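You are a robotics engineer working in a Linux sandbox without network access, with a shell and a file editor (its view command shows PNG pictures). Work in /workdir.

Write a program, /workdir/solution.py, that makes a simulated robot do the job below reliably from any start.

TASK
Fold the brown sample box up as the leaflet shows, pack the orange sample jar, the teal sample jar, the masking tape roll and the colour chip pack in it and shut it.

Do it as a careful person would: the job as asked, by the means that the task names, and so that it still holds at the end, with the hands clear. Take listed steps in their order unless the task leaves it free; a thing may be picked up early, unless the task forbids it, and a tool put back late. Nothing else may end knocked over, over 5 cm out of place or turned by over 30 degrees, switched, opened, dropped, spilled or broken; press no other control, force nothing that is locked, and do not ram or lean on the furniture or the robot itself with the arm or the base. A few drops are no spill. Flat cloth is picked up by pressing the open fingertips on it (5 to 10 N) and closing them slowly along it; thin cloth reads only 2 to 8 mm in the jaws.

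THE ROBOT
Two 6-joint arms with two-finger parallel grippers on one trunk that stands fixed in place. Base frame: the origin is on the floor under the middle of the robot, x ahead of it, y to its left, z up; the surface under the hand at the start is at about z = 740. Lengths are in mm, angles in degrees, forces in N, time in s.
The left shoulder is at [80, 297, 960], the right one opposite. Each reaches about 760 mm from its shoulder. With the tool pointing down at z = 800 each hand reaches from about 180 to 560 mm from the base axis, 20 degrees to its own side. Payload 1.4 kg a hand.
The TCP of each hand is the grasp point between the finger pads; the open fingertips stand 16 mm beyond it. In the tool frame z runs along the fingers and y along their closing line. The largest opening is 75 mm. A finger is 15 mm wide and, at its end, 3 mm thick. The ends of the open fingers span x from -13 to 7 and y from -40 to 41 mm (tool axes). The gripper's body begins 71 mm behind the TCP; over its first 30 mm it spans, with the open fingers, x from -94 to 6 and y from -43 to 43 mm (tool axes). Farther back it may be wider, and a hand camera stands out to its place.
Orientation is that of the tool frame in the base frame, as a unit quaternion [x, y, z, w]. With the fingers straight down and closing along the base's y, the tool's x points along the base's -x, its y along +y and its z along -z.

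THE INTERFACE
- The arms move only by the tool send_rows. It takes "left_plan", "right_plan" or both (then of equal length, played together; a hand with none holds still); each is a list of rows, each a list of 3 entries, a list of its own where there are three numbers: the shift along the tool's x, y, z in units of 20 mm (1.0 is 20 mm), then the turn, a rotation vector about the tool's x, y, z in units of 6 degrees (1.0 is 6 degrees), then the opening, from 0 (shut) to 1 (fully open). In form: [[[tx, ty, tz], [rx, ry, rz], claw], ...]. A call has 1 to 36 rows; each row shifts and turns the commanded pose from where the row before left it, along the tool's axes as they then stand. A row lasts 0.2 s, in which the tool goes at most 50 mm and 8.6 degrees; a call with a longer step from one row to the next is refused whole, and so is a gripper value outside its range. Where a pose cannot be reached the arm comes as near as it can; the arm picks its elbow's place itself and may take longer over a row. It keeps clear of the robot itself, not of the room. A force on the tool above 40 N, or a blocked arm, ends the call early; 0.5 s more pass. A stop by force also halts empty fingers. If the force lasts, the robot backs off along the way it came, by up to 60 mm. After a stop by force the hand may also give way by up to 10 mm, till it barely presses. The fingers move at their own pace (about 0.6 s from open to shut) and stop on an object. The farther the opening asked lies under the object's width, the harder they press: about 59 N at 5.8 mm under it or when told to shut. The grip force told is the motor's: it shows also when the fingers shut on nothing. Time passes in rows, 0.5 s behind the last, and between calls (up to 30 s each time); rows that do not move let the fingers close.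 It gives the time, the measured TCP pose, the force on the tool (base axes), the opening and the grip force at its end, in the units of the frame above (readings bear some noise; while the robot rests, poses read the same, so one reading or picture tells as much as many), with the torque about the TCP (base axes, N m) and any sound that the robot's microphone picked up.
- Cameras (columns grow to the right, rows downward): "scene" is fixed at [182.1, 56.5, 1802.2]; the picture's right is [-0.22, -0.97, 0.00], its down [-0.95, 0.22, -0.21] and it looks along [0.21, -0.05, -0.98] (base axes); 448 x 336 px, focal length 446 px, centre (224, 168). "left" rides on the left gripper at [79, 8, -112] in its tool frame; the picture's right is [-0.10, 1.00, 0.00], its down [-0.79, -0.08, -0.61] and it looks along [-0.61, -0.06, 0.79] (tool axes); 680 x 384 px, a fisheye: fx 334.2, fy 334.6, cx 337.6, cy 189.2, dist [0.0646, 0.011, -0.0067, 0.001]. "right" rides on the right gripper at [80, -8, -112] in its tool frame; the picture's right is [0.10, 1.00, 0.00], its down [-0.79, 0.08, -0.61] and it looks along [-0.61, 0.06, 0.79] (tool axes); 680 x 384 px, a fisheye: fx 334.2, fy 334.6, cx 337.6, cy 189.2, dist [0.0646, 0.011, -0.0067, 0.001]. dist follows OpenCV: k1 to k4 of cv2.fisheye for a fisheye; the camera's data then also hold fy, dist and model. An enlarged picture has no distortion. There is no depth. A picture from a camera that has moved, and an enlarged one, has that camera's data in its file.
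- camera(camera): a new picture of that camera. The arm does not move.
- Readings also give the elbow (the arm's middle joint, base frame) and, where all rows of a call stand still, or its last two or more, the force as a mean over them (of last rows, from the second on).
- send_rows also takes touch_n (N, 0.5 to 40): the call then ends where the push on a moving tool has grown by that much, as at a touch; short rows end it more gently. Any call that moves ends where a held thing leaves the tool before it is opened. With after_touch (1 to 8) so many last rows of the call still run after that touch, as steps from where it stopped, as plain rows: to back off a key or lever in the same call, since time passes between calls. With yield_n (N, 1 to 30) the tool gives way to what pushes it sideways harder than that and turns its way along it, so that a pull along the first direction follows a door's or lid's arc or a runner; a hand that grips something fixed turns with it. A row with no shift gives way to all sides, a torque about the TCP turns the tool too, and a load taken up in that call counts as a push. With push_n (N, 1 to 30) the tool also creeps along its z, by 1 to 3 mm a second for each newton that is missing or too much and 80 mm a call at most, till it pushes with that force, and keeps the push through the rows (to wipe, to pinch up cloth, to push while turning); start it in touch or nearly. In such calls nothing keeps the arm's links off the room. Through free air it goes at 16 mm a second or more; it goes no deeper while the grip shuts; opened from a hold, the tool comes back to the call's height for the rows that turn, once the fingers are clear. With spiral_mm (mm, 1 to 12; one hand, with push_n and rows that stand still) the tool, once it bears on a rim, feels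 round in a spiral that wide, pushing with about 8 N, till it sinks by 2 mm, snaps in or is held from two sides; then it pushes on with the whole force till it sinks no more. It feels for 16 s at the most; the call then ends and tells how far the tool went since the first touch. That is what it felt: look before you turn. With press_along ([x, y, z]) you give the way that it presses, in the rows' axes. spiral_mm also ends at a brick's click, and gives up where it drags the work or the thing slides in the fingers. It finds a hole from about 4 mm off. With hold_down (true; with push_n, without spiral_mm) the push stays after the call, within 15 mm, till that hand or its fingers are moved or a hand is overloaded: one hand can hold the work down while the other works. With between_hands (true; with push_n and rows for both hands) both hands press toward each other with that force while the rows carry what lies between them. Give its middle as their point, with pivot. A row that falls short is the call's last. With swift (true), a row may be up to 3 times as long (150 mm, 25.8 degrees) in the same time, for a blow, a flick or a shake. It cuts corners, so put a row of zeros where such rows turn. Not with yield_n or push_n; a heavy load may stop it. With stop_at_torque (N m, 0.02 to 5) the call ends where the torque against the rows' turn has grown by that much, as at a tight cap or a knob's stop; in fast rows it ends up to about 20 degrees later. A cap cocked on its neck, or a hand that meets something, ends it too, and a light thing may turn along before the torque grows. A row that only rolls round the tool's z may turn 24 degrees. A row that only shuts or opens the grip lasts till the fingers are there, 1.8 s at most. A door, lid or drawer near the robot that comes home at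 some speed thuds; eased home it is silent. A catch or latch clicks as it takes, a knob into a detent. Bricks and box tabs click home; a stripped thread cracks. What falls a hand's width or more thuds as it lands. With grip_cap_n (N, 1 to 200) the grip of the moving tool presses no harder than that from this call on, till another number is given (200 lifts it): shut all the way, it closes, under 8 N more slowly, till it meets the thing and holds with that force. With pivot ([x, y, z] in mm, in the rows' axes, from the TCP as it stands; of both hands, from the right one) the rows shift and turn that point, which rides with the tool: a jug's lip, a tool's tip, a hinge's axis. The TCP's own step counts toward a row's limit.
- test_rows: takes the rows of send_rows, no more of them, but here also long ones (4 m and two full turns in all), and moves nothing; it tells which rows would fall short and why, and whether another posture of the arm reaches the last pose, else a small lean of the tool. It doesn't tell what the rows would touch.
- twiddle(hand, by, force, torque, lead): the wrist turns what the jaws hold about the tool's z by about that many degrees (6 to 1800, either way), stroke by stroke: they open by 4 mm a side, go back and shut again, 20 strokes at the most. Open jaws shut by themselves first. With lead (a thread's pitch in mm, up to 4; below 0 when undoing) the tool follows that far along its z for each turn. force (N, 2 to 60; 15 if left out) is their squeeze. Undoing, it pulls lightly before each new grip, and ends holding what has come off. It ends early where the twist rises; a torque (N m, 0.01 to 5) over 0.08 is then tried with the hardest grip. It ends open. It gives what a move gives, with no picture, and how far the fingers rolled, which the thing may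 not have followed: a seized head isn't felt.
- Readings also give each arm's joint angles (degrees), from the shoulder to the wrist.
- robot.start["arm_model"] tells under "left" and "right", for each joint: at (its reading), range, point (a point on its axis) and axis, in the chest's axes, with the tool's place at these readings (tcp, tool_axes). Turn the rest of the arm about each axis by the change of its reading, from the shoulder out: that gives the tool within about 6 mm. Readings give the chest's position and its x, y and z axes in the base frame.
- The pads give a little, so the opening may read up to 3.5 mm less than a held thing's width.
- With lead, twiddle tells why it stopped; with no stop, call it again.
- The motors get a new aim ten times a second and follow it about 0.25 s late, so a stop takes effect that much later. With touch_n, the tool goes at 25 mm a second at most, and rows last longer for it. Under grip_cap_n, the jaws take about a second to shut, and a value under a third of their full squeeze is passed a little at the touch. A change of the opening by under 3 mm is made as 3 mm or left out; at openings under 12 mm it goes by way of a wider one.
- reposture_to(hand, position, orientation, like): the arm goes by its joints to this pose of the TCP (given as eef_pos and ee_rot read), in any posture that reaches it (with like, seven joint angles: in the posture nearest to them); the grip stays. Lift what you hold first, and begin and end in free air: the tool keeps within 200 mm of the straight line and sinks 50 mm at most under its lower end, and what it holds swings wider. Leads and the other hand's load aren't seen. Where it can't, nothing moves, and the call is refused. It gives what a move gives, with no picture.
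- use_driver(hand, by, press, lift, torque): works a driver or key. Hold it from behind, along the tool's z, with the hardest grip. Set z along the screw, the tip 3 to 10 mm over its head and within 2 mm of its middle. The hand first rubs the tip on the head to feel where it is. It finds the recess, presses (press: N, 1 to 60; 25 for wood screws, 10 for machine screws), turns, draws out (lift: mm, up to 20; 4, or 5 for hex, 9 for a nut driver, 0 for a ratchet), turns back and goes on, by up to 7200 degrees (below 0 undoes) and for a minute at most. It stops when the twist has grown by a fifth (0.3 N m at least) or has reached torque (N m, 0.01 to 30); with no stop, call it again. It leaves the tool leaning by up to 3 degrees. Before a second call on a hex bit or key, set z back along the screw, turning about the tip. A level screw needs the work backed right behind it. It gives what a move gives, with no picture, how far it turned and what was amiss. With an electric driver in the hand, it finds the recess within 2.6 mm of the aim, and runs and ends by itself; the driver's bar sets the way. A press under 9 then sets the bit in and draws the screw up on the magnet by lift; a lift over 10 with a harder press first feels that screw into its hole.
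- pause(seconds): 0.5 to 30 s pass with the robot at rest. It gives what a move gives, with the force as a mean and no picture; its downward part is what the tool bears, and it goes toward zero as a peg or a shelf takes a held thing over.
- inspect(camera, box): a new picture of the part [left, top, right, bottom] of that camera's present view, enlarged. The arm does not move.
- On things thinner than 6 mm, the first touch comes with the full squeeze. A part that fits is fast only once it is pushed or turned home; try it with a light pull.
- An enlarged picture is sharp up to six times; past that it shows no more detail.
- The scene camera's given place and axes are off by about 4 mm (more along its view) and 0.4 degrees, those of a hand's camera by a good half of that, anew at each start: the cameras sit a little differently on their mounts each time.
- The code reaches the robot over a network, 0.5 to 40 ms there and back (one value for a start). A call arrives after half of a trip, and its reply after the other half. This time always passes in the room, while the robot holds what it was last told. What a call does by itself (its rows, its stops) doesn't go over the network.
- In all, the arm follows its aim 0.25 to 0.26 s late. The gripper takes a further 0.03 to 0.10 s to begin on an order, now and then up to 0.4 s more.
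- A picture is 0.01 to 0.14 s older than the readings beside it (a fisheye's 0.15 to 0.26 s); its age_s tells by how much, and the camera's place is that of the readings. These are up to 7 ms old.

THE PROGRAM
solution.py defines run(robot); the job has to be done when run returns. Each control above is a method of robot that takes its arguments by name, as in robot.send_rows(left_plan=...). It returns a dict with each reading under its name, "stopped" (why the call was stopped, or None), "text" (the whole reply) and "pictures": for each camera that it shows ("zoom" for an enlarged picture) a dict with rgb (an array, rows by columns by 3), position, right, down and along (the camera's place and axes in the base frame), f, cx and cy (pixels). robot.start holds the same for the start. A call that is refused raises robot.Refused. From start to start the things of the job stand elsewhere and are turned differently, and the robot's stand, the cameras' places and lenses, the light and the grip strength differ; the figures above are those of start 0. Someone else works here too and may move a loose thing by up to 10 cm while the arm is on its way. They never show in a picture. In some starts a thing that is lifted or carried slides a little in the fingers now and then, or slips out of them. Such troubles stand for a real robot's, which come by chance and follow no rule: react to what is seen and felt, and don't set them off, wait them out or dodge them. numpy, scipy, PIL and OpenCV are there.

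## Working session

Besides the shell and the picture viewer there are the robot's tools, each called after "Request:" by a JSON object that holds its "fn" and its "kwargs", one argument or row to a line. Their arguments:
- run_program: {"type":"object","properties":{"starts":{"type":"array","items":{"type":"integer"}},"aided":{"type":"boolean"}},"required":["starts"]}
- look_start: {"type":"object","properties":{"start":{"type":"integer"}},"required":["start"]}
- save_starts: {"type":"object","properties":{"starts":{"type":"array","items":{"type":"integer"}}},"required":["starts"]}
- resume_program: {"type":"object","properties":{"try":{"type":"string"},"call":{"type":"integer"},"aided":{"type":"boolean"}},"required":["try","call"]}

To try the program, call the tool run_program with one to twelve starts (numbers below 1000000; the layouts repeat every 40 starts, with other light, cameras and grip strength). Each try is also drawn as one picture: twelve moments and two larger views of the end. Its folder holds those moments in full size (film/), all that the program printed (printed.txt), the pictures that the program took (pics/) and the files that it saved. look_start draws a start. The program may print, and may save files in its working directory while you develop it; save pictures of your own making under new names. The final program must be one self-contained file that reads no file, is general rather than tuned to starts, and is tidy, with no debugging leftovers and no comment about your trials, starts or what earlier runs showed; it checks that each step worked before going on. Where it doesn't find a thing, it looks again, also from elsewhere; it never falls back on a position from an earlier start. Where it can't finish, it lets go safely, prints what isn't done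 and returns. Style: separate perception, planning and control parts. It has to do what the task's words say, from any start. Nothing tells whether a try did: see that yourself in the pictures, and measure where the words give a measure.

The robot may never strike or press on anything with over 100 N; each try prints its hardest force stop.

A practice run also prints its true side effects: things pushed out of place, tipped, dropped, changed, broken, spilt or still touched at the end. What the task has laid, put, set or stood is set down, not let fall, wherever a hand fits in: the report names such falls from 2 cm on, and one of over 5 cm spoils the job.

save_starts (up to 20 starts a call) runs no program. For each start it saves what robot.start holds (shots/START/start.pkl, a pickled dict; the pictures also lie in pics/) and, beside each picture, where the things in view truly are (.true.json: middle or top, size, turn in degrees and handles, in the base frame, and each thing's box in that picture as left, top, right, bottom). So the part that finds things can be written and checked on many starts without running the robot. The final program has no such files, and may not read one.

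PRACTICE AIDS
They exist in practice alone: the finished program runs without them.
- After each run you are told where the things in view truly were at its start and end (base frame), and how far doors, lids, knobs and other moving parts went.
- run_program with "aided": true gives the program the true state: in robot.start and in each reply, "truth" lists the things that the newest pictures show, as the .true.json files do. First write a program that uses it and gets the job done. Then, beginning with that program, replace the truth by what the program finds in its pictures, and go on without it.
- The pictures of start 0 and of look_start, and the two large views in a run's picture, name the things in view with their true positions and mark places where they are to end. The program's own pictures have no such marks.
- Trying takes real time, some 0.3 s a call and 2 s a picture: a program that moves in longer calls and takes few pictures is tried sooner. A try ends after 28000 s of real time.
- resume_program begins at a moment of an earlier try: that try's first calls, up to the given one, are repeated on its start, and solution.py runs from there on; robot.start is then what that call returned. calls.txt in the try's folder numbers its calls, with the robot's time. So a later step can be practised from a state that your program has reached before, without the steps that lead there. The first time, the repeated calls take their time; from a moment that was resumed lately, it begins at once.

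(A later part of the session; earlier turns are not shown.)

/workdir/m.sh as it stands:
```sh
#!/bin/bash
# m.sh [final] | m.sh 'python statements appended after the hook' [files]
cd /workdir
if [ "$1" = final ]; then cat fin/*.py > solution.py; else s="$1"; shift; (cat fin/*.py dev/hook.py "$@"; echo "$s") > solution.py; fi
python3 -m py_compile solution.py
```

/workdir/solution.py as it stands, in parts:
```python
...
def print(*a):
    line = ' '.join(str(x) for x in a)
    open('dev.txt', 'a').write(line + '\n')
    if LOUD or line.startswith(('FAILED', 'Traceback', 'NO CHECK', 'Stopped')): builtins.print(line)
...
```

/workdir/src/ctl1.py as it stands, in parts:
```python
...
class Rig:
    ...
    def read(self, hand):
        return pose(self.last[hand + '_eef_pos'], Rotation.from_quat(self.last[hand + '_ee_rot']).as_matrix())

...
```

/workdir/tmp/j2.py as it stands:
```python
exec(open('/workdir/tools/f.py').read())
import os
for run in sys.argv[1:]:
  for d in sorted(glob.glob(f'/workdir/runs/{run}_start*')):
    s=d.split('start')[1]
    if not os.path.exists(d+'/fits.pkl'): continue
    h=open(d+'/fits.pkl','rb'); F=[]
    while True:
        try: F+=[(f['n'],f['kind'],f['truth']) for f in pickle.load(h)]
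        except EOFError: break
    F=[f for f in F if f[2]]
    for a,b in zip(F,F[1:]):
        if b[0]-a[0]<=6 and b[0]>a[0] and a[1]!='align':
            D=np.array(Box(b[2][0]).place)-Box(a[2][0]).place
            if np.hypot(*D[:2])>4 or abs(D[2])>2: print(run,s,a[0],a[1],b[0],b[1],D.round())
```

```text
truly, at the start (base frame, mm): brown sample box middle [446.0, -170.0, 741.0], turned 173.0 degrees; orange sample jar middle [469.0, 157.0, 759.0], turned -99.0 degrees; brown sample box inside top [446.0, -171.0, 743.0], turned 173.0 degrees; teal sample jar middle [457.0, 82.0, 759.0], turned -99.0 degrees; masking tape roll middle [557.0, 141.0, 753.0], turned 171.0 degrees; colour chip pack middle [545.0, 66.0, 753.0], turned -99.0 degrees; brown sample box right side middle [328.0, -156.0, 741.0], turned to -0.0 degrees (shut 90.0, open 0.0); brown sample box right front ear middle [341.0, -44.0, 742.0], turned to -0.0 degrees (shut 90.0, open 0.0); brown sample box right back ear middle [316.0, -268.0, 741.0], turned to 0.0 degrees (shut 90.0, open 0.0); brown sample box front wall middle [459.0, -57.0, 741.0], turned to -0.0 degrees (shut 90.0, open 0.0); brown sample box wall top middle [462.0, -27.0, 741.0], turned to 0.0 degrees (shut 90.0, open 0.0); brown sample box back wall middle [433.0, -282.0, 742.0], turned to 0.0 degrees (shut 90.0, open 0.0); brown sample box inner wall middle [465.0, 2.0, 741.0], turned to 0.0 degrees (shut 90.0, open 0.0); folded teal t-shirt middle [514.0, 378.0, 792.0], turned -90.0 degrees; folded teal t-shirt middle [527.0, 377.0, 771.0], turned -89.0 degrees; brown sample box right lid wing middle [313.0, -381.0, 742.0], turned to 0.0 degrees (shut 90.0, open 0.0)
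truly, at the end (base frame, mm): brown sample box middle [428.0, -169.0, 741.0], turned 175.0 degrees; orange sample jar middle [441.0, -216.0, 758.0], turned -124.0 degrees; brown sample box inside top [428.0, -171.0, 743.0], turned 175.0 degrees; teal sample jar middle [375.0, -209.0, 758.0], turned 134.0 degrees; masking tape roll middle [473.0, -142.0, 752.0], turned -154.0 degrees; colour chip pack middle [394.0, -141.0, 752.0], turned 165.0 degrees; mini roller sleeve middle [367.0, -721.0, 770.0], turned 180.0 degrees; folded teal t-shirt middle [514.0, 378.0, 792.0], turned -90.0 degrees; folded teal t-shirt middle [527.0, 377.0, 771.0], turned -89.0 degrees; sanding block middle [457.0, -675.0, 758.0], turned -90.0 degrees; folded teal t-shirt middle [518.0, 380.0, 750.0], turned -91.0 degrees; stencil brush middle [367.0, -779.0, 781.0], turned 180.0 degrees; brown sample box right back ear middle [359.0, -247.0, 768.0], turned to 89.5 degrees (shut 90.0, open 0.0); brown sample box back wall middle [420.0, -257.0, 768.0], turned to 87.7 degrees (shut 90.0, open 0.0); pink tape roll middle [367.0, -846.0, 749.0], turned 180.0 degrees; brown sample box right lid wing middle [341.0, -166.0, 770.0], turned to 88.4 degrees (shut 90.0, open 0.0)
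truly, parts that move: brown sample box right side turns from 90 (shut) to 0 (open) degrees: -0 at the start, -0 to 152.3 on the way, 89.7 at the end; brown sample box right front ear turns from 90 (shut) to 0 (open) degrees: -0 at the start, -43 to 146.5 on the way, 89.6 at the end; brown sample box right back ear turns from 90 (shut) to 0 (open) degrees: 0 at the start, -43.3 to 150.3 on the way, 89.5 at the end; brown sample box front wall turns from 90 (shut) to 0 (open) degrees: -0 at the start, -0.1 to 90.6 on the way, 89.5 at the end; brown sample box wall top turns from 90 (shut) to 0 (open) degrees: 0 at the start, -0.4 to 91.4 on the way, 89.6 at the end; brown sample box back wall turns from 90 (shut) to 0 (open) degrees: 0 at the start, -1.7 to 90.5 on the way, 87.7 at the end; brown sample box inner wall turns from 90 (shut) to 0 (open) degrees: 0 at the start, 0 to 110.1 on the way, 89.6 at the end; brown sample box right lid wing turns from 90 (shut) to 0 (open) degrees: 0 at the start, 0 to 150.3 on the way, 88.4 at the end

start 458: the program ran to its end; ended at 1709 s after 835 calls; force stops 0; side effects: none; picture: runs/111_start458/film.png
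truly, at the start (base frame, mm): brown sample box middle [348.0, -145.0, 741.0], turned -151.0 degrees; orange sample jar middle [350.0, 206.0, 759.0], turned -87.0 degrees; brown sample box inside top [349.0, -147.0, 743.0], turned -151.0 degrees; teal sample jar middle [354.0, 130.0, 759.0], turned -87.0 degrees; masking tape roll middle [440.0, 208.0, 753.0], turned -177.0 degrees; colour chip pack middle [444.0, 132.0, 753.0], turned -87.0 degrees; brown sample box front wall middle [294.0, -46.0, 741.0], turned to -0.0 degrees (shut 90.0, open 0.0); brown sample box right front ear middle [190.0, -103.0, 741.0], turned to -0.0 degrees (shut 90.0, open 0.0); brown sample box wall top middle [279.0, -19.0, 741.0], turned to 0.0 degrees (shut 90.0, open 0.0); brown sample box inner wall middle [265.0, 6.0, 741.0], turned to 0.0 degrees (shut 90.0, open 0.0); brown sample box right side middle [244.0, -202.0, 741.0], turned to 0.0 degrees (shut 90.0, open 0.0); picking tray middle [400.0, 170.0, 747.0], turned -87.0 degrees; brown sample box left front ear middle [397.0, 10.0, 741.0], turned to -0.0 degrees (shut 90.0, open 0.0); brown sample box left side middle [452.0, -88.0, 741.0], turned to 0.0 degrees (shut 90.0, open 0.0); brown sample box back wall middle [402.0, -244.0, 741.0], turned to -0.0 degrees (shut 90.0, open 0.0); brown sample box right back ear middle [298.0, -300.0, 741.0], turned to 0.0 degrees (shut 90.0, open 0.0)
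truly, at the end (base frame, mm): brown sample box middle [403.0, -126.0, 741.0], turned 177.0 degrees; orange sample jar middle [413.0, -170.0, 758.0], turned -91.0 degrees; brown sample box inside top [403.0, -127.0, 743.0], turned 177.0 degrees; teal sample jar middle [353.0, -168.0, 758.0], turned -51.0 degrees; masking tape roll middle [440.0, -102.0, 752.0], turned 38.0 degrees; colour chip pack middle [368.0, -101.0, 752.0], turned -153.0 degrees; folded teal t-shirt middle [414.0, 428.0, 792.0], turned -90.0 degrees; folded teal t-shirt middle [427.0, 427.0, 771.0], turned -89.0 degrees; mini roller sleeve middle [267.0, -671.0, 770.0], turned -180.0 degrees; sanding block middle [357.0, -625.0, 758.0], turned -90.0 degrees; folded teal t-shirt middle [418.0, 430.0, 750.0], turned -91.0 degrees; stencil brush middle [267.0, -729.0, 781.0], turned -180.0 degrees; pink tape roll middle [267.0, -796.0, 749.0], turned -180.0 degrees; picking tray middle [400.0, 170.0, 747.0], turned -87.0 degrees; brown sample box right back ear middle [336.0, -206.0, 768.0], turned to 89.5 degrees (shut 90.0, open 0.0); brown sample box back wall middle [398.0, -213.0, 768.0], turned to 87.9 degrees (shut 90.0, open 0.0)
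truly, parts that move: brown sample box front wall turns from 90 (shut) to 0 (open) degrees: -0 at the start, -0.1 to 90.7 on the way, 89.5 at the end; brown sample box right front ear turns from 90 (shut) to 0 (open) degrees: -0 at the start, -43.3 to 145.8 on the way, 89.6 at the end; brown sample box wall top turns from 90 (shut) to 0 (open) degrees: 0 at the start, -0.4 to 93.2 on the way, 91.5 at the end; brown sample box inner wall turns from 90 (shut) to 0 (open) degrees: 0 at the start, 0 to 110.2 on the way, 87.7 at the end; brown sample box right side turns from 90 (shut) to 0 (open) degrees: 0 at the start, 0 to 150.7 on the way, 89.6 at the end; brown sample box left front ear turns from 90 (shut) to 0 (open) degrees: -0 at the start, -27.8 to 145.1 on the way, 89.6 at the end; brown sample box left side turns from 90 (shut) to 0 (open) degrees: 0 at the start, 0 to 148 on the way, 89.6 at the end; brown sample box back wall turns from 90 (shut) to 0 (open) degrees: -0 at the start, -1 to 90.5 on the way, 87.9 at the end

start 465: the program ran to its end; ended at 1709 s after 823 calls; force stops 0; side effects: none; picture: runs/111_start465/film.png
truly, at the start (base frame, mm): brown sample box middle [427.0, -257.0, 741.0], turned -177.0 degrees; orange sample jar middle [333.0, 119.0, 759.0], turned -85.0 degrees; brown sample box inside top [427.0, -259.0, 743.0], turned -177.0 degrees; teal sample jar middle [339.0, 43.0, 759.0], turned -85.0 degrees; masking tape roll middle [422.0, 124.0, 753.0], turned -175.0 degrees; colour chip pack middle [428.0, 48.0, 753.0], turned -85.0 degrees; folded teal t-shirt middle [414.0, 328.0, 792.0], turned -90.0 degrees; folded teal t-shirt middle [427.0, 327.0, 771.0], turned -89.0 degrees; brown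 sample box right front ear middle [303.0, -151.0, 741.0], turned to -0.0 degrees (shut 90.0, open 0.0); folded teal t-shirt middle [418.0, 330.0, 750.0], turned -91.0 degrees; brown sample box right side middle [309.0, -263.0, 741.0], turned to -0.0 degrees (shut 90.0, open 0.0); brown sample box wall top middle [419.0, -114.0, 741.0], turned to 0.0 degrees (shut 90.0, open 0.0); brown sample box inner wall middle [418.0, -85.0, 741.0], turned to 0.0 degrees (shut 90.0, open 0.0); brown sample box front wall middle [421.0, -144.0, 741.0], turned to -0.0 degrees (shut 90.0, open 0.0); picking tray middle [383.0, 85.0, 747.0], turned -85.0 degrees; brown sample box right back ear middle [315.0, -375.0, 741.0], turned to 0.0 degrees (shut 90.0, open 0.0)
truly, at the end (base frame, mm): brown sample box middle [432.0, -189.0, 741.0], turned 168.0 degrees; orange sample jar middle [425.0, -233.0, 758.0], turned -158.0 degrees; brown sample box inside top [431.0, -191.0, 743.0], turned 168.0 degrees; teal sample jar middle [383.0, -225.0, 758.0], turned -177.0 degrees; masking tape roll middle [474.0, -174.0, 752.0], turned 152.0 degrees; colour chip pack middle [404.0, -157.0, 752.0], turned -141.0 degrees; folded teal t-shirt middle [414.0, 328.0, 792.0], turned -90.0 degrees; folded teal t-shirt middle [427.0, 327.0, 771.0], turned -89.0 degrees; folded teal t-shirt middle [418.0, 330.0, 750.0], turned -91.0 degrees; sanding block middle [357.0, -725.0, 758.0], turned -90.0 degrees; mini roller sleeve middle [267.0, -771.0, 770.0], turned 180.0 degrees; brown sample box right back ear middle [353.0, -257.0, 768.0], turned to 89.6 degrees (shut 90.0, open 0.0); stencil brush middle [267.0, -829.0, 781.0], turned 180.0 degrees; brown sample box back wall middle [413.0, -275.0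, 768.0], turned to 87.7 degrees (shut 90.0, open 0.0); brown sample box right lid wing middle [345.0, -174.0, 770.0], turned to 88.1 degrees (shut 90.0, open 0.0); brown sample box lid middle [430.0, -196.0, 791.0], turned to 94.5 degrees (shut 90.0, open 0.0)
truly, parts that move: brown sample box right front ear turns from 90 (shut) to 0 (open) degrees: -0 at the start, -25.1 to 147.4 on the way, 89.6 at the end; brown sample box right side turns from 90 (shut) to 0 (open) degrees: -0 at the start, -0 to 145.3 on the way, 89.7 at the end; brown sample box wall top turns from 90 (shut) to 0 (open) degrees: 0 at the start, -0.4 to 90.7 on the way, 87.5 at the end; brown sample box inner wall turns from 90 (shut) to 0 (open) degrees: 0 at the start, 0 to 127.3 on the way, 91.7 at the end; brown sample box front wall turns from 90 (shut) to 0 (open) degrees: -0 at the start, -0.1 to 90.6 on the way, 89.5 at the end; brown sample box right back ear turns from 90 (shut) to 0 (open) degrees: 0 at the start, -25.1 to 147 on the way, 89.6 at the end; brown sample box back wall turns from 90 (shut) to 0 (open) degrees: -0 at the start, -0.5 to 90.5 on the way, 87.7 at the end; brown sample box right lid wing turns from 90 (shut) to 0 (open) degrees: 0 at the start, 0 to 149.7 on the way, 88.1 at the end

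start 466: the program ran to its end; ended at 1620 s after 801 calls; force stops 0; side effects: none; picture: runs/111_start466/film.png
truly, at the start (base frame, mm): brown sample box middle [404.0, -240.0, 741.0], turned 172.0 degrees; orange sample jar middle [439.0, 96.0, 759.0], turned -90.0 degrees; brown sample box inside top [403.0, -242.0, 743.0], turned 172.0 degrees; teal sample jar middle [438.0, 20.0, 759.0], turned -90.0 degrees; masking tape roll middle [529.0, 93.0, 753.0], turned 180.0 degrees; colour chip pack middle [528.0, 17.0, 753.0], turned -90.0 degrees; brown sample box right side middle [287.0, -224.0, 741.0], turned to 0.0 degrees (shut 90.0, open 0.0); brown sample box back wall middle [388.0, -353.0, 741.0], turned to -0.0 degrees (shut 90.0, open 0.0); brown sample box right back ear middle [272.0, -336.0, 741.0], turned to 0.0 degrees (shut 90.0, open 0.0); folded teal t-shirt middle [464.0, 328.0, 792.0], turned -90.0 degrees; brown sample box front wall middle [419.0, -128.0, 741.0], turned to -0.0 degrees (shut 90.0, open 0.0); brown sample box right front ear middle [302.0, -113.0, 741.0], turned to -0.0 degrees (shut 90.0, open 0.0); brown sample box wall top middle [423.0, -99.0, 741.0], turned to -0.0 degrees (shut 90.0, open 0.0); folded teal t-shirt middle [477.0, 327.0, 771.0], turned -89.0 degrees; brown sample box left side middle [521.0, -256.0, 741.0], turned to 0.0 degrees (shut 90.0, open 0.0); folded teal t-shirt middle [468.0, 330.0, 750.0], turned -91.0 degrees
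truly, at the end (base frame, mm): brown sample box middle [442.0, -227.0, 741.0], turned 166.0 degrees; orange sample jar middle [433.0, -272.0, 758.0], turned -121.0 degrees; brown sample box inside top [442.0, -228.0, 743.0], turned 166.0 degrees; teal sample jar middle [380.0, -257.0, 758.0], turned -180.0 degrees; masking tape roll middle [475.0, -216.0, 752.0], turned 165.0 degrees; colour chip pack middle [412.0, -201.0, 752.0], turned 18.0 degrees; folded teal t-shirt middle [464.0, 328.0, 792.0], turned -90.0 degrees; folded teal t-shirt middle [477.0, 327.0, 771.0], turned -89.0 degrees; brown sample box right back ear middle [362.0, -293.0, 768.0], turned to 89.5 degrees (shut 90.0, open 0.0); folded teal t-shirt middle [468.0, 330.0, 750.0], turned -91.0 degrees; mini roller sleeve middle [317.0, -771.0, 770.0], turned 180.0 degrees; sanding block middle [407.0, -725.0, 758.0], turned -90.0 degrees; brown sample box back wall middle [422.0, -312.0, 768.0], turned to 87.7 degrees (shut 90.0, open 0.0); brown sample box left back ear middle [483.0, -323.0, 768.0], turned to 89.5 degrees (shut 90.0, open 0.0); stencil brush middle [317.0, -829.0, 781.0], turned 180.0 degrees; brown sample box lid middle [441.0, -234.0, 791.0], turned to 94.6 degrees (shut 90.0, open 0.0)
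truly, parts that move: brown sample box right side turns from 90 (shut) to 0 (open) degrees: 0 at the start, 0 to 146.8 on the way, 89.7 at the end; brown sample box back wall turns from 90 (shut) to 0 (open) degrees: -0 at the start, -0.7 to 90.5 on the way, 87.7 at the end; brown sample box right back ear turns from 90 (shut) to 0 (open) degrees: 0 at the start, -27.9 to 146.7 on the way, 89.5 at the end; brown sample box front wall turns from 90 (shut) to 0 (open) degrees: -0 at the start, -0.9 to 90.5 on the way, 89.5 at the end; brown sample box right front ear turns from 90 (shut) to 0 (open) degrees: -0 at the start, -27.9 to 146.5 on the way, 89.6 at the end; brown sample box wall top turns from 90 (shut) to 0 (open) degrees: -0 at the start, -1.5 to 84.3 on the way, 81.1 at the end; brown sample box left side turns from 90 (shut) to 0 (open) degrees: 0 at the start, 0 to 147.8 on the way, 89.7 at the end; brown sample box right lid wing turns from 90 (shut) to 0 (open) degrees: 0 at the start, 0 to 151.6 on the way, 89.9 at the end

start 474: the program ran to its end; ended at 1854 s after 902 calls; force stops 1, the hardest at 40 N; side effects: none; picture: runs/111_start474/film.png
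truly, at the start (base frame, mm): brown sample box middle [512.0, -189.0, 741.0], turned 173.0 degrees; orange sample jar middle [494.0, 158.0, 759.0], turned -81.0 degrees; brown sample box inside top [512.0, -191.0, 743.0], turned 173.0 degrees; teal sample jar middle [506.0, 83.0, 759.0], turned -81.0 degrees; masking tape roll middle [584.0, 169.0, 753.0], turned -171.0 degrees; colour chip pack middle [595.0, 94.0, 753.0], turned -81.0 degrees; brown sample box right side middle [395.0, -174.0, 741.0], turned to 0.0 degrees (shut 90.0, open 0.0); brown sample box right front ear middle [410.0, -62.0, 741.0], turned to -0.0 degrees (shut 90.0, open 0.0); brown sample box right back ear middle [381.0, -285.0, 741.0], turned to 0.0 degrees (shut 90.0, open 0.0); folded teal t-shirt middle [514.0, 378.0, 792.0], turned -90.0 degrees; brown sample box front wall middle [527.0, -77.0, 741.0], turned to -0.0 degrees (shut 90.0, open 0.0); folded teal t-shirt middle [527.0, 377.0, 771.0], turned -89.0 degrees; brown sample box wall top middle [531.0, -47.0, 741.0], turned to -0.0 degrees (shut 90.0, open 0.0); folded teal t-shirt middle [518.0, 380.0, 750.0], turned -91.0 degrees; brown sample box back wall middle [498.0, -301.0, 741.0], turned to -0.0 degrees (shut 90.0, open 0.0); brown sample box inner wall middle [535.0, -18.0, 741.0], turned to -0.0 degrees (shut 90.0, open 0.0)
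truly, at the end (base frame, mm): brown sample box middle [406.0, -73.0, 741.0], turned -177.0 degrees; orange sample jar middle [422.0, -120.0, 758.0], turned -180.0 degrees; teal sample jar middle [361.0, -119.0, 758.0], turned -159.0 degrees; masking tape roll middle [450.0, -42.0, 752.0], turned -148.0 degrees; colour chip pack middle [363.0, -56.0, 752.0], turned 173.0 degrees; folded teal t-shirt middle [514.0, 378.0, 792.0], turned -90.0 degrees; mini roller sleeve middle [367.0, -721.0, 770.0], turned 180.0 degrees; folded teal t-shirt middle [527.0, 377.0, 771.0], turned -89.0 degrees; folded teal t-shirt middle [518.0, 380.0, 750.0], turned -91.0 degrees; sanding block middle [457.0, -675.0, 758.0], turned -90.0 degrees; stencil brush middle [367.0, -779.0, 781.0], turned 180.0 degrees; pink tape roll middle [367.0, -846.0, 749.0], turned 180.0 degrees; brown sample box right back ear middle [348.0, -159.0, 768.0], turned to 89.6 degrees (shut 90.0, open 0.0)
truly, parts that move: brown sample box right side turns from 90 (shut) to 0 (open) degrees: 0 at the start, 0 to 150 on the way, 89.7 at the end; brown sample box right front ear turns from 90 (shut) to 0 (open) degrees: -0 at the start, -41.1 to 140.2 on the way, 89.6 at the end; brown sample box right back ear turns from 90 (shut) to 0 (open) degrees: 0 at the start, -41 to 147.8 on the way, 89.6 at the end; brown sample box front wall turns from 90 (shut) to 0 (open) degrees: -0 at the start, -0.2 to 90.5 on the way, 89.5 at the end; brown sample box wall top turns from 90 (shut) to 0 (open) degrees: -0 at the start, -0.3 to 90.2 on the way, 87.3 at the end; brown sample box back wall turns from 90 (shut) to 0 (open) degrees: -0 at the start, -1 to 90.5 on the way, 87.8 at the end; brown sample box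 inner wall turns from 90 (shut) to 0 (open) degrees: -0 at the start, -0 to 113.6 on the way, 91.9 at the end; brown sample box right lid wing turns from 90 (shut) to 0 (open) degrees: 0 at the start, 0 to 149.8 on the way, 88.1 at the end

start 476: the program ran to its end; ended at 2243 s after 1139 calls; force stops 1, the hardest at 40 N; side effects: none; picture: runs/111_start476/film.png
truly, at the start (base frame, mm): brown sample box middle [465.0, -118.0, 741.0], turned -174.0 degrees; orange sample jar middle [449.0, 220.0, 759.0], turned -91.0 degrees; brown sample box inside top [465.0, -120.0, 743.0], turned -174.0 degrees; teal sample jar middle [448.0, 144.0, 759.0], turned -91.0 degrees; masking tape roll middle [539.0, 217.0, 753.0], turned 179.0 degrees; colour chip pack middle [538.0, 141.0, 753.0], turned -91.0 degrees; brown sample box right front ear middle [335.0, -19.0, 741.0], turned to -0.0 degrees (shut 90.0, open 0.0); brown sample box right side middle [348.0, -131.0, 741.0], turned to 0.0 degrees (shut 90.0, open 0.0); brown sample box inner wall middle [446.0, 54.0, 741.0], turned to -0.0 degrees (shut 90.0, open 0.0); picking tray middle [496.0, 182.0, 747.0], turned -91.0 degrees; brown sample box right back ear middle [361.0, -243.0, 741.0], turned to 0.0 degrees (shut 90.0, open 0.0); brown sample box front wall middle [452.0, -5.0, 741.0], turned to -0.0 degrees (shut 90.0, open 0.0); brown sample box wall top middle [449.0, 24.0, 741.0], turned to -0.0 degrees (shut 90.0, open 0.0); brown sample box back wall middle [478.0, -230.0, 741.0], turned to -0.0 degrees (shut 90.0, open 0.0); folded teal t-shirt middle [514.0, 428.0, 792.0], turned -90.0 degrees; brown sample box right lid wing middle [384.0, -353.0, 741.0], turned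 to 0.0 degrees (shut 90.0, open 0.0)
truly, at the end (base frame, mm): brown sample box middle [439.0, -101.0, 741.0], turned 173.0 degrees; orange sample jar middle [442.0, -148.0, 758.0], turned -139.0 degrees; brown sample box inside top [439.0, -103.0, 743.0], turned 173.0 degrees; teal sample jar middle [384.0, -139.0, 758.0], turned -61.0 degrees; masking tape roll middle [477.0, -80.0, 752.0], turned 168.0 degrees; colour chip pack middle [405.0, -71.0, 752.0], turned 164.0 degrees; mini roller sleeve middle [367.0, -671.0, 770.0], turned 180.0 degrees; folded teal t-shirt middle [514.0, 428.0, 792.0], turned -90.0 degrees; folded teal t-shirt middle [527.0, 427.0, 771.0], turned -89.0 degrees; stencil brush middle [367.0, -729.0, 781.0], turned 180.0 degrees; folded teal t-shirt middle [518.0, 430.0, 750.0], turned -91.0 degrees; sanding block middle [457.0, -625.0, 758.0], turned -90.0 degrees; pink tape roll middle [367.0, -796.0, 749.0], turned 180.0 degrees; picking tray middle [500.0, 178.0, 747.0], turned -92.0 degrees; brown sample box right back ear middle [366.0, -176.0, 768.0], turned to 89.5 degrees (shut 90.0, open 0.0)
truly, parts that move: brown sample box right front ear turns from 90 (shut) to 0 (open) degrees: -0 at the start, -15.8 to 147.6 on the way, 89.6 at the end; brown sample box right side turns from 90 (shut) to 0 (open) degrees: 0 at the start, 0 to 142.1 on the way, 89.7 at the end; brown sample box inner wall turns from 90 (shut) to 0 (open) degrees: -0 at the start, -0 to 109 on the way, 86.8 at the end; brown sample box right back ear turns from 90 (shut) to 0 (open) degrees: 0 at the start, -15.8 to 144.7 on the way, 89.5 at the end; brown sample box front wall turns from 90 (shut) to 0 (open) degrees: -0 at the start, -0.2 to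 91.2 on the way, 89.5 at the end; brown sample box wall top turns from 90 (shut) to 0 (open) degrees: -0 at the start, -0.2 to 97.1 on the way, 92.4 at the end; brown sample box back wall turns from 90 (shut) to 0 (open) degrees: -0 at the start, -1 to 90.5 on the way, 87.7 at the end; brown sample box right lid wing turns from 90 (shut) to 0 (open) degrees: 0 at the start, 0 to 153.2 on the way, 91.1 at the end
```

```bash
cd /workdir && cp -r fin fin_111 && cat runs/111_start*/printed.txt; python3 tmp/j2.py 111; for d in runs/111_start*; do echo -n "$(basename $d | cut -c10-): $(for p in 'far (' 'near (' 'inner' 'far wing' 'near wing' 'flap'; do grep -cF "crease $p" $d/dev.txt; done | tr '\n' ',') P$(grep -c push_lid $d/dev.txt) R$(grep -c ' rock ' $d/dev.txt) L$(grep -c lower_lid $d/dev.txt) C$(grep -c ' carry ' $d/dev.txt) | "; grep "== CK" $d/dev.txt | awk '{if($7!=p){printf "%s ", $3-q; q=$3}; p=$7}'; echo; done; grep -E "RAISED|WEAK" runs/111_start*/dev.txt | cut -c1-150
```

```text
440: 1,2,1,1,6,1, P1 R3 L1 C11 | 128 199 111 118 50 289 34 140 84 
442: 1,1,2,1,1,1, P1 R2 L1 C10 | 86 124 165 116 51 142 54 134 67 
444: 1,2,1,1,1,1, P1 R2 L1 C6 | 83 119 99 116 50 123 35 135 86 
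446: 1,1,1,1,1,1, P1 R2 L1 C7 | 85 127 116 110 49 138 35 132 66 
448: 1,1,1,1,1,1, P1 R2 L1 C6 | 70 148 119 113 55 139 37 123 85 
453: 2,1,1,2,1,1, P1 R2 L1 C4 | 90 133 120 96 51 144 39 139 74 
455: 1,2,1,1,1,1, P1 R2 L1 C11 | 75 161 193 116 50 122 52 147 86 
458: 1,1,1,1,1,1, P1 R2 L1 C7 | 85 118 102 119 49 117 40 132 72 
465: 1,1,1,1,1,1, P1 R2 L1 C7 | 63 107 113 110 52 125 39 149 64 
466: 1,1,2,1,1,1, P1 R2 L1 C4 | 75 104 116 110 51 102 35 136 71 
474: 1,2,1,1,1,1, P1 R2 L1 C10 | 81 166 132 106 51 135 36 143 51 
476: 1,2,1,2,1,1, P1 R3 L1 C11 | 86 213 139 192 50 197 52 144 65 
```

```bash
cd /workdir && sed -n '/next fold_wings/,/next fold_flap/p' runs/111_start440/dev.txt | grep -v "see+" | cut -c1-120; grep "^table" runs/111_start440/dev.txt | tail -1; echo; sed -n '/next fold_wings/,/next fold_flap/p' runs/111_start476/dev.txt | grep -v "see+" | cut -c1-120; grep "thing" runs/111_start44{2,8}/dev.txt | grep -v "uv \[.* [0-9][0-9][0-9]\.\]" | cut -c15-110 | grep "orange\|teal"
```

```text
== CK 606 t 1264 next fold_wings real 1720
606-620 rock room 14 cost 0 al 0.95/131 [ 0.9  2.7  0.7 -0.1] 
623  see 0.94   [452. -75.  -1.] err [1. 4. 0.] back 39/39 lid 1/2
623-637 rock room 15 cost 0 al 0.95/131 [-1.2  1.2  0.8  0.2] 
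640  see 0.88  R [453. -80.  -1.] err [ 1. 18. -0.] back 37/37 lid 2/1
640-655 carry [ 460. -100.  -20.] room 44 cost 0 al 0.84/134 [-2.   4.3 -1.   0.2] 
658  see 0.89  R [456. -99. -20.] err [ 4. 17.  1.] near 88/89 far 91/90 back 36/36 lid 1/1
658-672 crease far wing (24, 6.5) room 34 cost 0 al 0.97/106 [ 0.8 -0.9  0.1  0.2] 
675  see 0.99  R [ 458. -100.  -20.] err [ 4. 16.  1.] fw 18/18 back 38/36 lid 1/0
675-692 stand far wing 149 room 15 cost 0 al 0.95/112 [-0.4  0.  -0.8  0.2] 
695  see 0.89  R [472. -99. -20.] err [ 4. 16.  0.] fw 88/89 back 33/35 lid 1/0
== CK 696 t 1421 next fold_wings real 1902
696-709 crease near wing (24, 6.5) room 16 cost 0 al 0.93/111 [-0.5  0.7 -0.6  0.1] 
712  see 0.96  R [477. -97. -19.] err [ 6. 18.  1.] nw 2/0 back 35/35 lid -0/0
715-729 carry [ 460. -100.  -20.] room 48 cost 0 al 0.90/132 [-0.8  1.8 -0.4  0.3] 
732  see 0.90  R [ 458. -102.  -20.] err [ 5. 16. -0.] near 88/89 far 91/90 back 35/35 lid 1/0
732-744 crease near wing (26, 7) room 13 cost 0 al 0.94/110 [-0.2 -0.2 -0.7  0.2] 
747  see 0.96  R [ 463. -100.  -19.] err [ 6. 18.  0.] nw 2/0 back 35/35 lid -0/0
750-761 crease near wing (21, 7) room 15 cost 0 al 0.93/111 [-0.8  0.8 -0.6  0.2] 
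764  see 0.96  R [ 474. -104.  -19.] err [ 7. 18.  0.] nw 5/4 back 35/34 lid -1/0
767-781 carry [ 460. -100.  -15.] room 48 cost 0 al 0.88/132 [-0.7  1.3 -0.2  0.3] 
784  see 0.94  R [ 459. -107.  -16.] err [ 4. 15.  0.] near 88/89 far 91/90 back 35/34 lid 1/0
784-797 crease near wing (24, 4) room 15 cost 0 al 0.94/112 [-0.8  0.7 -1.1  0.1] 
800  see 0.93  R [ 467. -104.  -14.] err [ 5. 18. -0.] nw 7/6 back 34/34 lid -0/0
803-817 crease near wing (24, 6.5) room 13 cost 0 al 0.89/111 [-1.4 -0.7 -1.1  0.1] 
820  see 0.94  R [ 474. -106.  -14.] err [ 5. 18.  0.] nw 7/6 back 34/34 lid -0/0
823-835 crease near wing (26, 7) room 11 cost 0 al 0.97/69 [-2.1  1.7 -2.3  0.1] 
838  see 0.93  R [ 475. -107.  -14.] err [ 5. 17.  0.] nw 28/28 back 34/34 lid -0/0
841-854 carry [460. -90. -20.] room 46 cost 0 al 0.93/133 [-1.3  3.1 -0.5  0.2] 
857  see 0.82  R [459. -92. -21.] err [ 4. 15. -0.] near 88/89 far 91/90 back 34/34 lid 0/0
857-874 stand near wing 149 room 12 cost 6 al 0.98/128 [-1.   1.3 -0.8  0.3] 
877  see 0.90  R [456. -94. -22.] err [ 6. 17.  1.] nw 75/78 back 34/34 lid -0/0
877-890 overfold near wing 149 room 11 cost 0 al 0.89/125 [ 0.7 -3.1 -1.8 -0.2] 
893  see 0.91  R [456. -94. -22.] err [ 6. 17.  1.] nw 89/93 back 34/34 lid -0/0
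== CK 894 t 1818 next fold_wings real 2295
== CK 895 t 1820 next fold_flap real 2296
table edge 200.0 right -530.0 tray [480. 265.] [220. 190.] [482.0, 263.0, 747.0]

== CK 680 t 1370 next fold_wings real 1654
680-693 rock room 17 cost 0 al 0.97/132 [-0.3  0.2  0.6  0.1] 
696  see 0.94  R [456. -78.  -1.] err [-5. 16. -1.] back 36/37 lid -1/-1
696-710 crease far wing (24, 6.5) room 15 cost 0 al 0.94/110 [ 0.1 -1.4  0.2  0.3] 
714  see 0.91  R [453. -75.  -1.] err [-5. 18.  0.] fw 1/0 back 35/36 lid -0/-0
717-730 crease far wing (26, 7) room 17 cost 0 al 0.97/106 [-0.8 -4.8 -0.1 -0. ] 
734  see 0.92  R [452. -74.  -1.] err [-5. 18. -0.] fw 19/18 back 35/35 lid -1/-0
   !! 744 stopped in row 1 (right hand): the held thing left the tool
734-752 stand far wing 149 room 18 cost 0 al 0.97/117 [ 0.9 -3.6  0.   0. ] 
756  see 0.90   [456. -57. -11.] err [-5.  4. -0.] fw 85/90 back 36/40 lid 3/-0
759-773 rock room 13 cost 1 al 0.93/147 [-1.1 -0.1  1.5 -0.3] 
776  see 0.93  R [456. -60. -12.] err [-1. 18.  0.] back 35/36 lid -1/-0
776-789 overfold far wing 149 room 17 cost 0 al 0.96/112 [-0.5 -5.7  0.8 -0.2] 
792  see 0.96  R [455. -58. -12.] err [-2. 20.  0.] fw 94/93 back 35/35 lid -1/-0
== CK 793 t 1585 next fold_wings real 1884
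793-807 carry [530. -60. -25.] room 43 cost 0 al 0.93/136 [-1.1 -0.7  0.4  0.1] 
810  see 0.96  R [521. -66. -26.] err [ 2. 15. -0.] near 89/90 far 91/90 back 35/35 lid -0/-0
810-822 crease near wing (24, 6.5) room 14 cost 0 al 0.93/100 [-3.1 -1.9  0.8  0.3] 
825  see 0.89  R [522. -63. -25.] err [ 2. 17. -0.] nw 21/21 back 35/35 lid -1/-0
825-841 stand near wing 149 room 23 cost 7 al 0.92/116 [ 0.9 -5.1  0.4 -0.2] 
844  see 0.90  R [518. -65. -25.] err [ 2. 17. -0.] nw 68/71 back 34/34 lid -1/-0
844-856 carry [520. -70. -30.] room 45 cost 0 al 0.92/128 [ 2.5 -1.3 -0.5 -0.4] 
859  see 0.80  R [522. -77. -31.] err [ 2. 12. -0.] near 90/90 far 91/90 back 34/34 lid -1/-1
859-872 overfold near wing 149 room 15 cost 2 al 0.91/121 [ 1.1 -1.6 -0.4 -0.4] 
875  see 0.89  R [523. -73. -31.] err [ 3. 16. -0.] nw 89/92 back 34/34 lid -1/-0
== CK 876 t 1757 next fold_wings real 2076
== CK 877 t 1758 next fold_flap real 2077
442/dev.txt:795  thing orange 0.99 [ 416. -102.] [-4.7 -0.5] 0 uv [ 15. -42.]
442/dev.txt:815  thing teal s 0.84 [353. -97.] [-6.5 -1.8] 0 uv [-48. -47.]
442/dev.txt:871  thing orange 0.34 [ 419. -108.] [-1.9 -5.6] 0 uv [ 14. -46.]
442/dev.txt:871  thing teal s 0.99 [359. -97.] [-0.9 -2.1] 0 uv [-47. -47.]
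448/dev.txt:726  thing orange 0.99 [ 466. -138.] [ 4.5 -2. ] 0 uv [ 12. -43.]
448/dev.txt:750  thing teal s 0.89 [ 404. -116.] [3.5 1.8] 0 uv [-53. -49.]
448/dev.txt:803  thing orange 0.96 [ 466. -135.] [3.5 1.4] 0 uv [  9. -43.]
448/dev.txt:803  thing teal s 0.52 [ 403. -117.] [1.5 1.4] 0 uv [-56. -49.]
```

```bash
cd /workdir && sed -n '1,40p' fin/a_geometry.py; sed -n '/^class Sight/,/^class Table/p' fin/c_vision.py; python3 -m pyflakes --version 2>/dev/null; ./m.sh final; python3 - <<'E'
import ast,re,collections
s=open('/workdir/solution.py').read(); t=ast.parse(s)
names=[n.name for n in ast.walk(t) if isinstance(n,(ast.FunctionDef,ast.ClassDef))]+[x.id for n in t.body if isinstance(n,ast.Assign) for g in n.targets for x in ast.walk(g) if isinstance(x,ast.Name)]
print('unused',[n for n in set(names) if len(re.findall(r'\b'+n+r'\b',s))<2])
for n in t.body:
    if isinstance(n,(ast.Import,ast.ImportFrom)):
        for a in n.names:
            if len(re.findall(r'\b'+(a.asname or a.name)+r'\b',s))<2: print('unused import',a.name)
print('longest',max(map(len,s.split('\n'))),'lines',s.count('\n'))
print(re.findall(r'.*(?:truth|open\(|pickle|print\(|TODO|trial|debug).*',s))
E
```

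```text
"""Folds a mailer box from its flat blank, packs four things from a tray into it and shuts it.

Lengths are in mm, angles in degrees, forces in N. The parts of this file: geometry, the model of
the box, perception, control of the arms, planning of hand poses, and the job itself.
"""
import contextlib
import copy
import functools
import itertools
import re

import cv2
import numpy as np
from scipy import ndimage
from scipy.optimize import least_squares
from scipy.spatial import KDTree
from scipy.spatial.transform import Rotation


class Failure(Exception):
    """A step of the job could not be done."""


# ---------------------------------------------------------------- geometry

X, Y, Z = np.eye(3)
TABLE = 740.0
PLATFORM = 152.0
OPEN = 75.0
TIP = 16.0
SIDE = {'left': 1, 'right': -1}
LIMITS = np.array([[-148, 173], [-88, 118], [2, 175], [-88, 88], [2, 178], [-118, 118]], float)


def unit(v):
    v = np.asarray(v, float)
    return v / np.maximum(np.linalg.norm(v, axis=-1, keepdims=True), 1e-9)


def sin(degrees):
class Sight:
    """Fits the model of the box to one picture."""

    def __init__(self, view):
        self.view = view
        red, yellow, light = view.chroma()
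        red, yellow = red - BROWN[0], yellow - BROWN[1]
        self.card = (ramp(red, -0.2, -0.04) * ramp(yellow - 1.5 * np.maximum(red, 0), 0.55, 0.3)).astype(np.float32)
        filled = cv2.morphologyEx(light, cv2.MORPH_CLOSE, np.ones((7, 7)))
        self.holes = ramp(filled - light, 0.12, 0.6) * ramp(blur(self.card, 0.8), 0.3, 0.6)
        self.light, self.blurred = light, {}

    def response(self, marks, pixels, scale):
        """How well pixels (marks by alternatives) show their marks, from 0 to 1."""
        if scale not in self.blurred:
            sigma = max(scale, 1.2)
            self.blurred[scale] = (blur(self.card, 0.6 * scale), blur(self.light, 0.6 * scale),
                                   blur(self.holes, sigma) * (1.5 + 1.2 * sigma))
        card, light, holes = self.blurred[scale]
        step = 1.3 * scale * marks.normal[:, None]
        inner, outer, response = pixels - step, pixels + step, np.zeros(pixels.shape[:2])
        outline, shade, flutes = (marks.kind == kind for kind in (OUTLINE, SHADE, FLUTES))
        inside, outside = sample(card, inner), sample(card, outer)
        contrast = abs(sample(light, inner) - sample(light, outer))
        response[outline] = (inside - outside + 0.7 * inside * ramp(outside, 0.3, 0.6) * contrast / (contrast + 0.25))[outline]
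        response[shade] = (contrast / (contrast + 0.12) * ramp((inside + outside) / 2, 0.5, 0.8))[shade]
        response[flutes] = np.tanh(sample(holes, pixels[flutes]))
        return response

    def merit(self, marks, pixels, scale):
        shown = sample(self.view.free, pixels) > 0.9
        return ((self.response(marks, pixels, scale) - 0.3) * shown).sum(0)

    def seek_place(self, box, reach, turn, scale):
        """The best place on the table within a reach and a turn of the present one."""
        marks = Marks(self.view, box, every=2)
        spacing = scale * np.linalg.norm(self.view.eye - box.at(0, 0)) / self.view.f[0]
        steps = lambda limit, step: np.linspace(-limit, limit, 2 * int(limit / step + 1) + 1)
        shifts = np.array(list(itertools.product(steps(reach, spacing), steps(reach, spacing), [0])))
        middle, found = marks.point.mean(0) if len(marks.point) else box.at(0, 0), []
        for angle in steps(turn, 0.35 * spacing):
            D = about(middle, Z, angle)
            merit = self.merit(marks, self.view.project(apply(D, marks.point)[:, None] + shifts), scale)
            merit -= 0.5 * (np.linalg.norm(shifts, axis=1) / reach + abs(angle) / turn)
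            found.append((merit.max(), angle, pose(shifts[merit.argmax()]) @ D))
        return box.changed(max(found, key=lambda entry: entry[:2])[2] @ box.B)

    def seek_angles(self, box, ranges, earlier):
        """The best angles of some creases by this picture and earlier ones, each with the pose that it gave the box."""
        def merit(angles):
            marks = [(sight, Marks(sight.view, box.changed(B, **angles), every=2)) for sight, B in [(self, box.B), *earlier]]
            return (sum(sight.merit(each, each.pixel[:, None], 3)[0] for sight, each in marks)
                    - 0.01 * sum(abs(angle - box.angles[name]) for name, angle in angles.items()))

        angles = {name: box.angles[name] for name in ranges}
        for name, (low, high) in list(ranges.items()) * min(len(ranges), 2):
            step = 2 if name in ('back', 'lid') else 4
            angles = max(({**angles, name: angle} for angle in np.arange(low, high + step, step)), key=merit)
        return box.changed(**angles)

    def locate(self, box, loose, ranges, earlier=(), held=False):
        """Finds the box, first near where it is expected; `ranges` gives creases that may be anywhere between two angles.

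        A box that a hand holds cannot have turned; a free one with its back wall half up may have rocked over.
        """
        fits, guesses, turn = [], [box], 1 if held else 6
        if len(ranges) > 1:
            guesses += [box.changed(**dict(zip(ranges, angles)))
                        for angles in itertools.product(*(np.linspace(*span, 4)[1:3] for span in ranges.values()))]
        for wide in (False, True):
            if not any(fit.share() > 0.72 for fit in fits):
                over = [box.changed(rocked=1 - box.rocked)] if wide and not held and 20 < box.angles['back'] < 60 else []
                places = [self.seek_place(self.seek_place(guess, 20 * turn + 10, 5 * turn, 12) if wide else guess, 18, turn, 5)
                          for guess in over + guesses]
                states = places[:1 + len(over)] + [self.seek_angles(placed, ranges, earlier) for placed in places if ranges]
                fits += [self.refine(state, loose, HELD if held else LEVEL) for state in states]
        return max(fits, key=lambda fit: fit.found.sum() - 0.7 * len(fit.found))

    def align(self, box):
        """Finds the box where another look, which may have been the other hand's, has just shown it."""
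        near = self.refine(box, spread=MEASURED, radii=(12, 8, 5, 3, 2))
        wide = self.refine(self.seek_place(near.box, 20, 2, 4), spread=MEASURED) if near.share() < 0.75 else near
        return wide if wide.share() > near.share() + 0.15 else near

    def locate_flat(self, box, wide):
        """Finds the flat blank when the camera's height and tilt are in doubt too."""
        if wide:
            box = self.seek_place(box, 120, 20, 14)
        return self.refine(self.seek_place(box, 25, 6, 7), spread=ADRIFT, radii=(24, 16, 10, 6, 4, 3, 2))

    def refine(self, box, loose=(), spread=LEVEL, radii=(8, 5, 3, 2)):
        """Least squares on the marks."""
        prior = foreknowledge(loose, spread)
        total = np.zeros(len(prior))
        for radius in radii:
            marks = Marks(self.view, box)
            offsets = np.arange(-radius, radius + 0.1, 0.25)
            pixels = marks.pixel[:, None] + offsets[:, None] * marks.normal[:, None]
            response = self.response(marks, pixels, 1) * (sample(self.view.free, pixels) > 0.9)
            best = (response * (1 - 0.3 * (offsets / radius) ** 2)).argmax(1)
            near = np.maximum(response - 0.7 * response[np.arange(len(best)), best, None], 0)
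            near *= abs(offsets - offsets[best, None]) < 2.1
            miss = (near * offsets).sum(1) / np.maximum(near.sum(1), 1e-9)
            trust = ramp(response.max(1), 0.25, 0.6) * np.where(marks.kind == OUTLINE, 1, 0.6)
            J, change = marks.jacobian(), np.zeros(len(prior))
            for _ in range(6):
                weight = trust / (1 + ((miss - J @ change) / (0.3 + 0.2 * radius)) ** 2)
                information = J.T @ (J * weight[:, None]) + prior
                change = np.linalg.solve(information, J.T @ (weight * miss) - prior @ total)
            total += change
            box = box.changed(box.B @ nudge(change), (), **{name: box.angles[name] + turn for name, turn in zip(HINGES, change[6:])})
        found = (trust > 0.2) & (abs(miss - J @ change) < 1.3)
        return Fit(box, np.linalg.inv(information), marks.panel, found)


class Fit:
    """A box as fitted to a picture."""

    def __init__(self, box, covariance, panels, found):
        self.box, self.covariance, self.panels, self.found = box, covariance, panels, found

    def share(self, name=None):
        """Share of the marks that were found: of all, or of those that a crease carries."""
        chosen = CARRIES[self.panels, HINGES.index(name)] if name else np.ones(len(self.found), bool)
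        return self.found[chosen].sum() / (chosen.sum() + 2)

    def spread(self, name):
        index = 6 + HINGES.index(name)
        return np.sqrt(self.covariance[index, index])

    @property
    def firm(self):
        deviation = np.sqrt(np.diag(self.covariance))
        return self.share() > 0.55 and deviation[:2].max() < 1.5 and deviation[5] < 0.7


GRID = 5.0
MAP_X, MAP_Y = np.arange(50, 900, GRID), np.arange(-800, 600, GRID)


def top_map(view, image, z=TABLE):
    """An image of a view laid out on a level plane, rows along x and columns along y."""
    points = np.stack(np.broadcast_arrays(MAP_X[:, None], MAP_Y, z), -1)
    return sample(image * view.free, view.project(points))


def find_blank(view):
    """The flat blank in a picture of the whole table, which is balanced by it."""
    view.balance(match_blank(view))
    return match_blank(view)


def match_blank(view):
    card = 2 * top_map(view, Sight(view).card).astype(np.float32) - 0.7
    found = []
    for turn in range(-70, 71, 2):
        shape = np.zeros((161, 161), np.uint8)
        for panel in PANELS.values():
            corners = np.array(panel[3]) @ rot(Z, turn)[:2, :2].T / GRID + 80
            cv2.fillConvexPoly(shape, np.round(corners[:, ::-1] * 16).astype(np.int32), 1, shift=4)
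        template = 3.0 * shape - 2.0 * cv2.dilate(shape, np.ones((9, 9)))
        merit = cv2.filter2D(card, -1, template, borderType=cv2.BORDER_CONSTANT)
        i, j = np.unravel_index(merit.argmax(), merit.shape)
        found.append((merit[i, j] / shape.sum(), MAP_X[i], MAP_Y[j], turn))
    return Box(box_pose(*max(found)[1:]))


def largest_patch(mask):
    labels, count = ndimage.label(mask)
    return labels == 1 + np.argmax(np.bincount(labels.ravel(), minlength=2)[1:]) if count else mask


class Table:
unused ['run']
longest 146 lines 2351
['    def footprint(self):', '        low = moved(plans[0].footprint(), shifts)', "            print(f'Stopped because {failure}. Not done: ' + ', '.join(name for _, name in steps[index:]) + '.')"]
```

```bash
cd /workdir && ./m.sh final && cp solution.py solution_112.py && cp -r fin fin_112 && grep -c "DEV HOOK" solution.py; ls runs | grep -E "start(483|487|490|491|497|499|501|502|503|508|510|513)$"
```

```text
0
```

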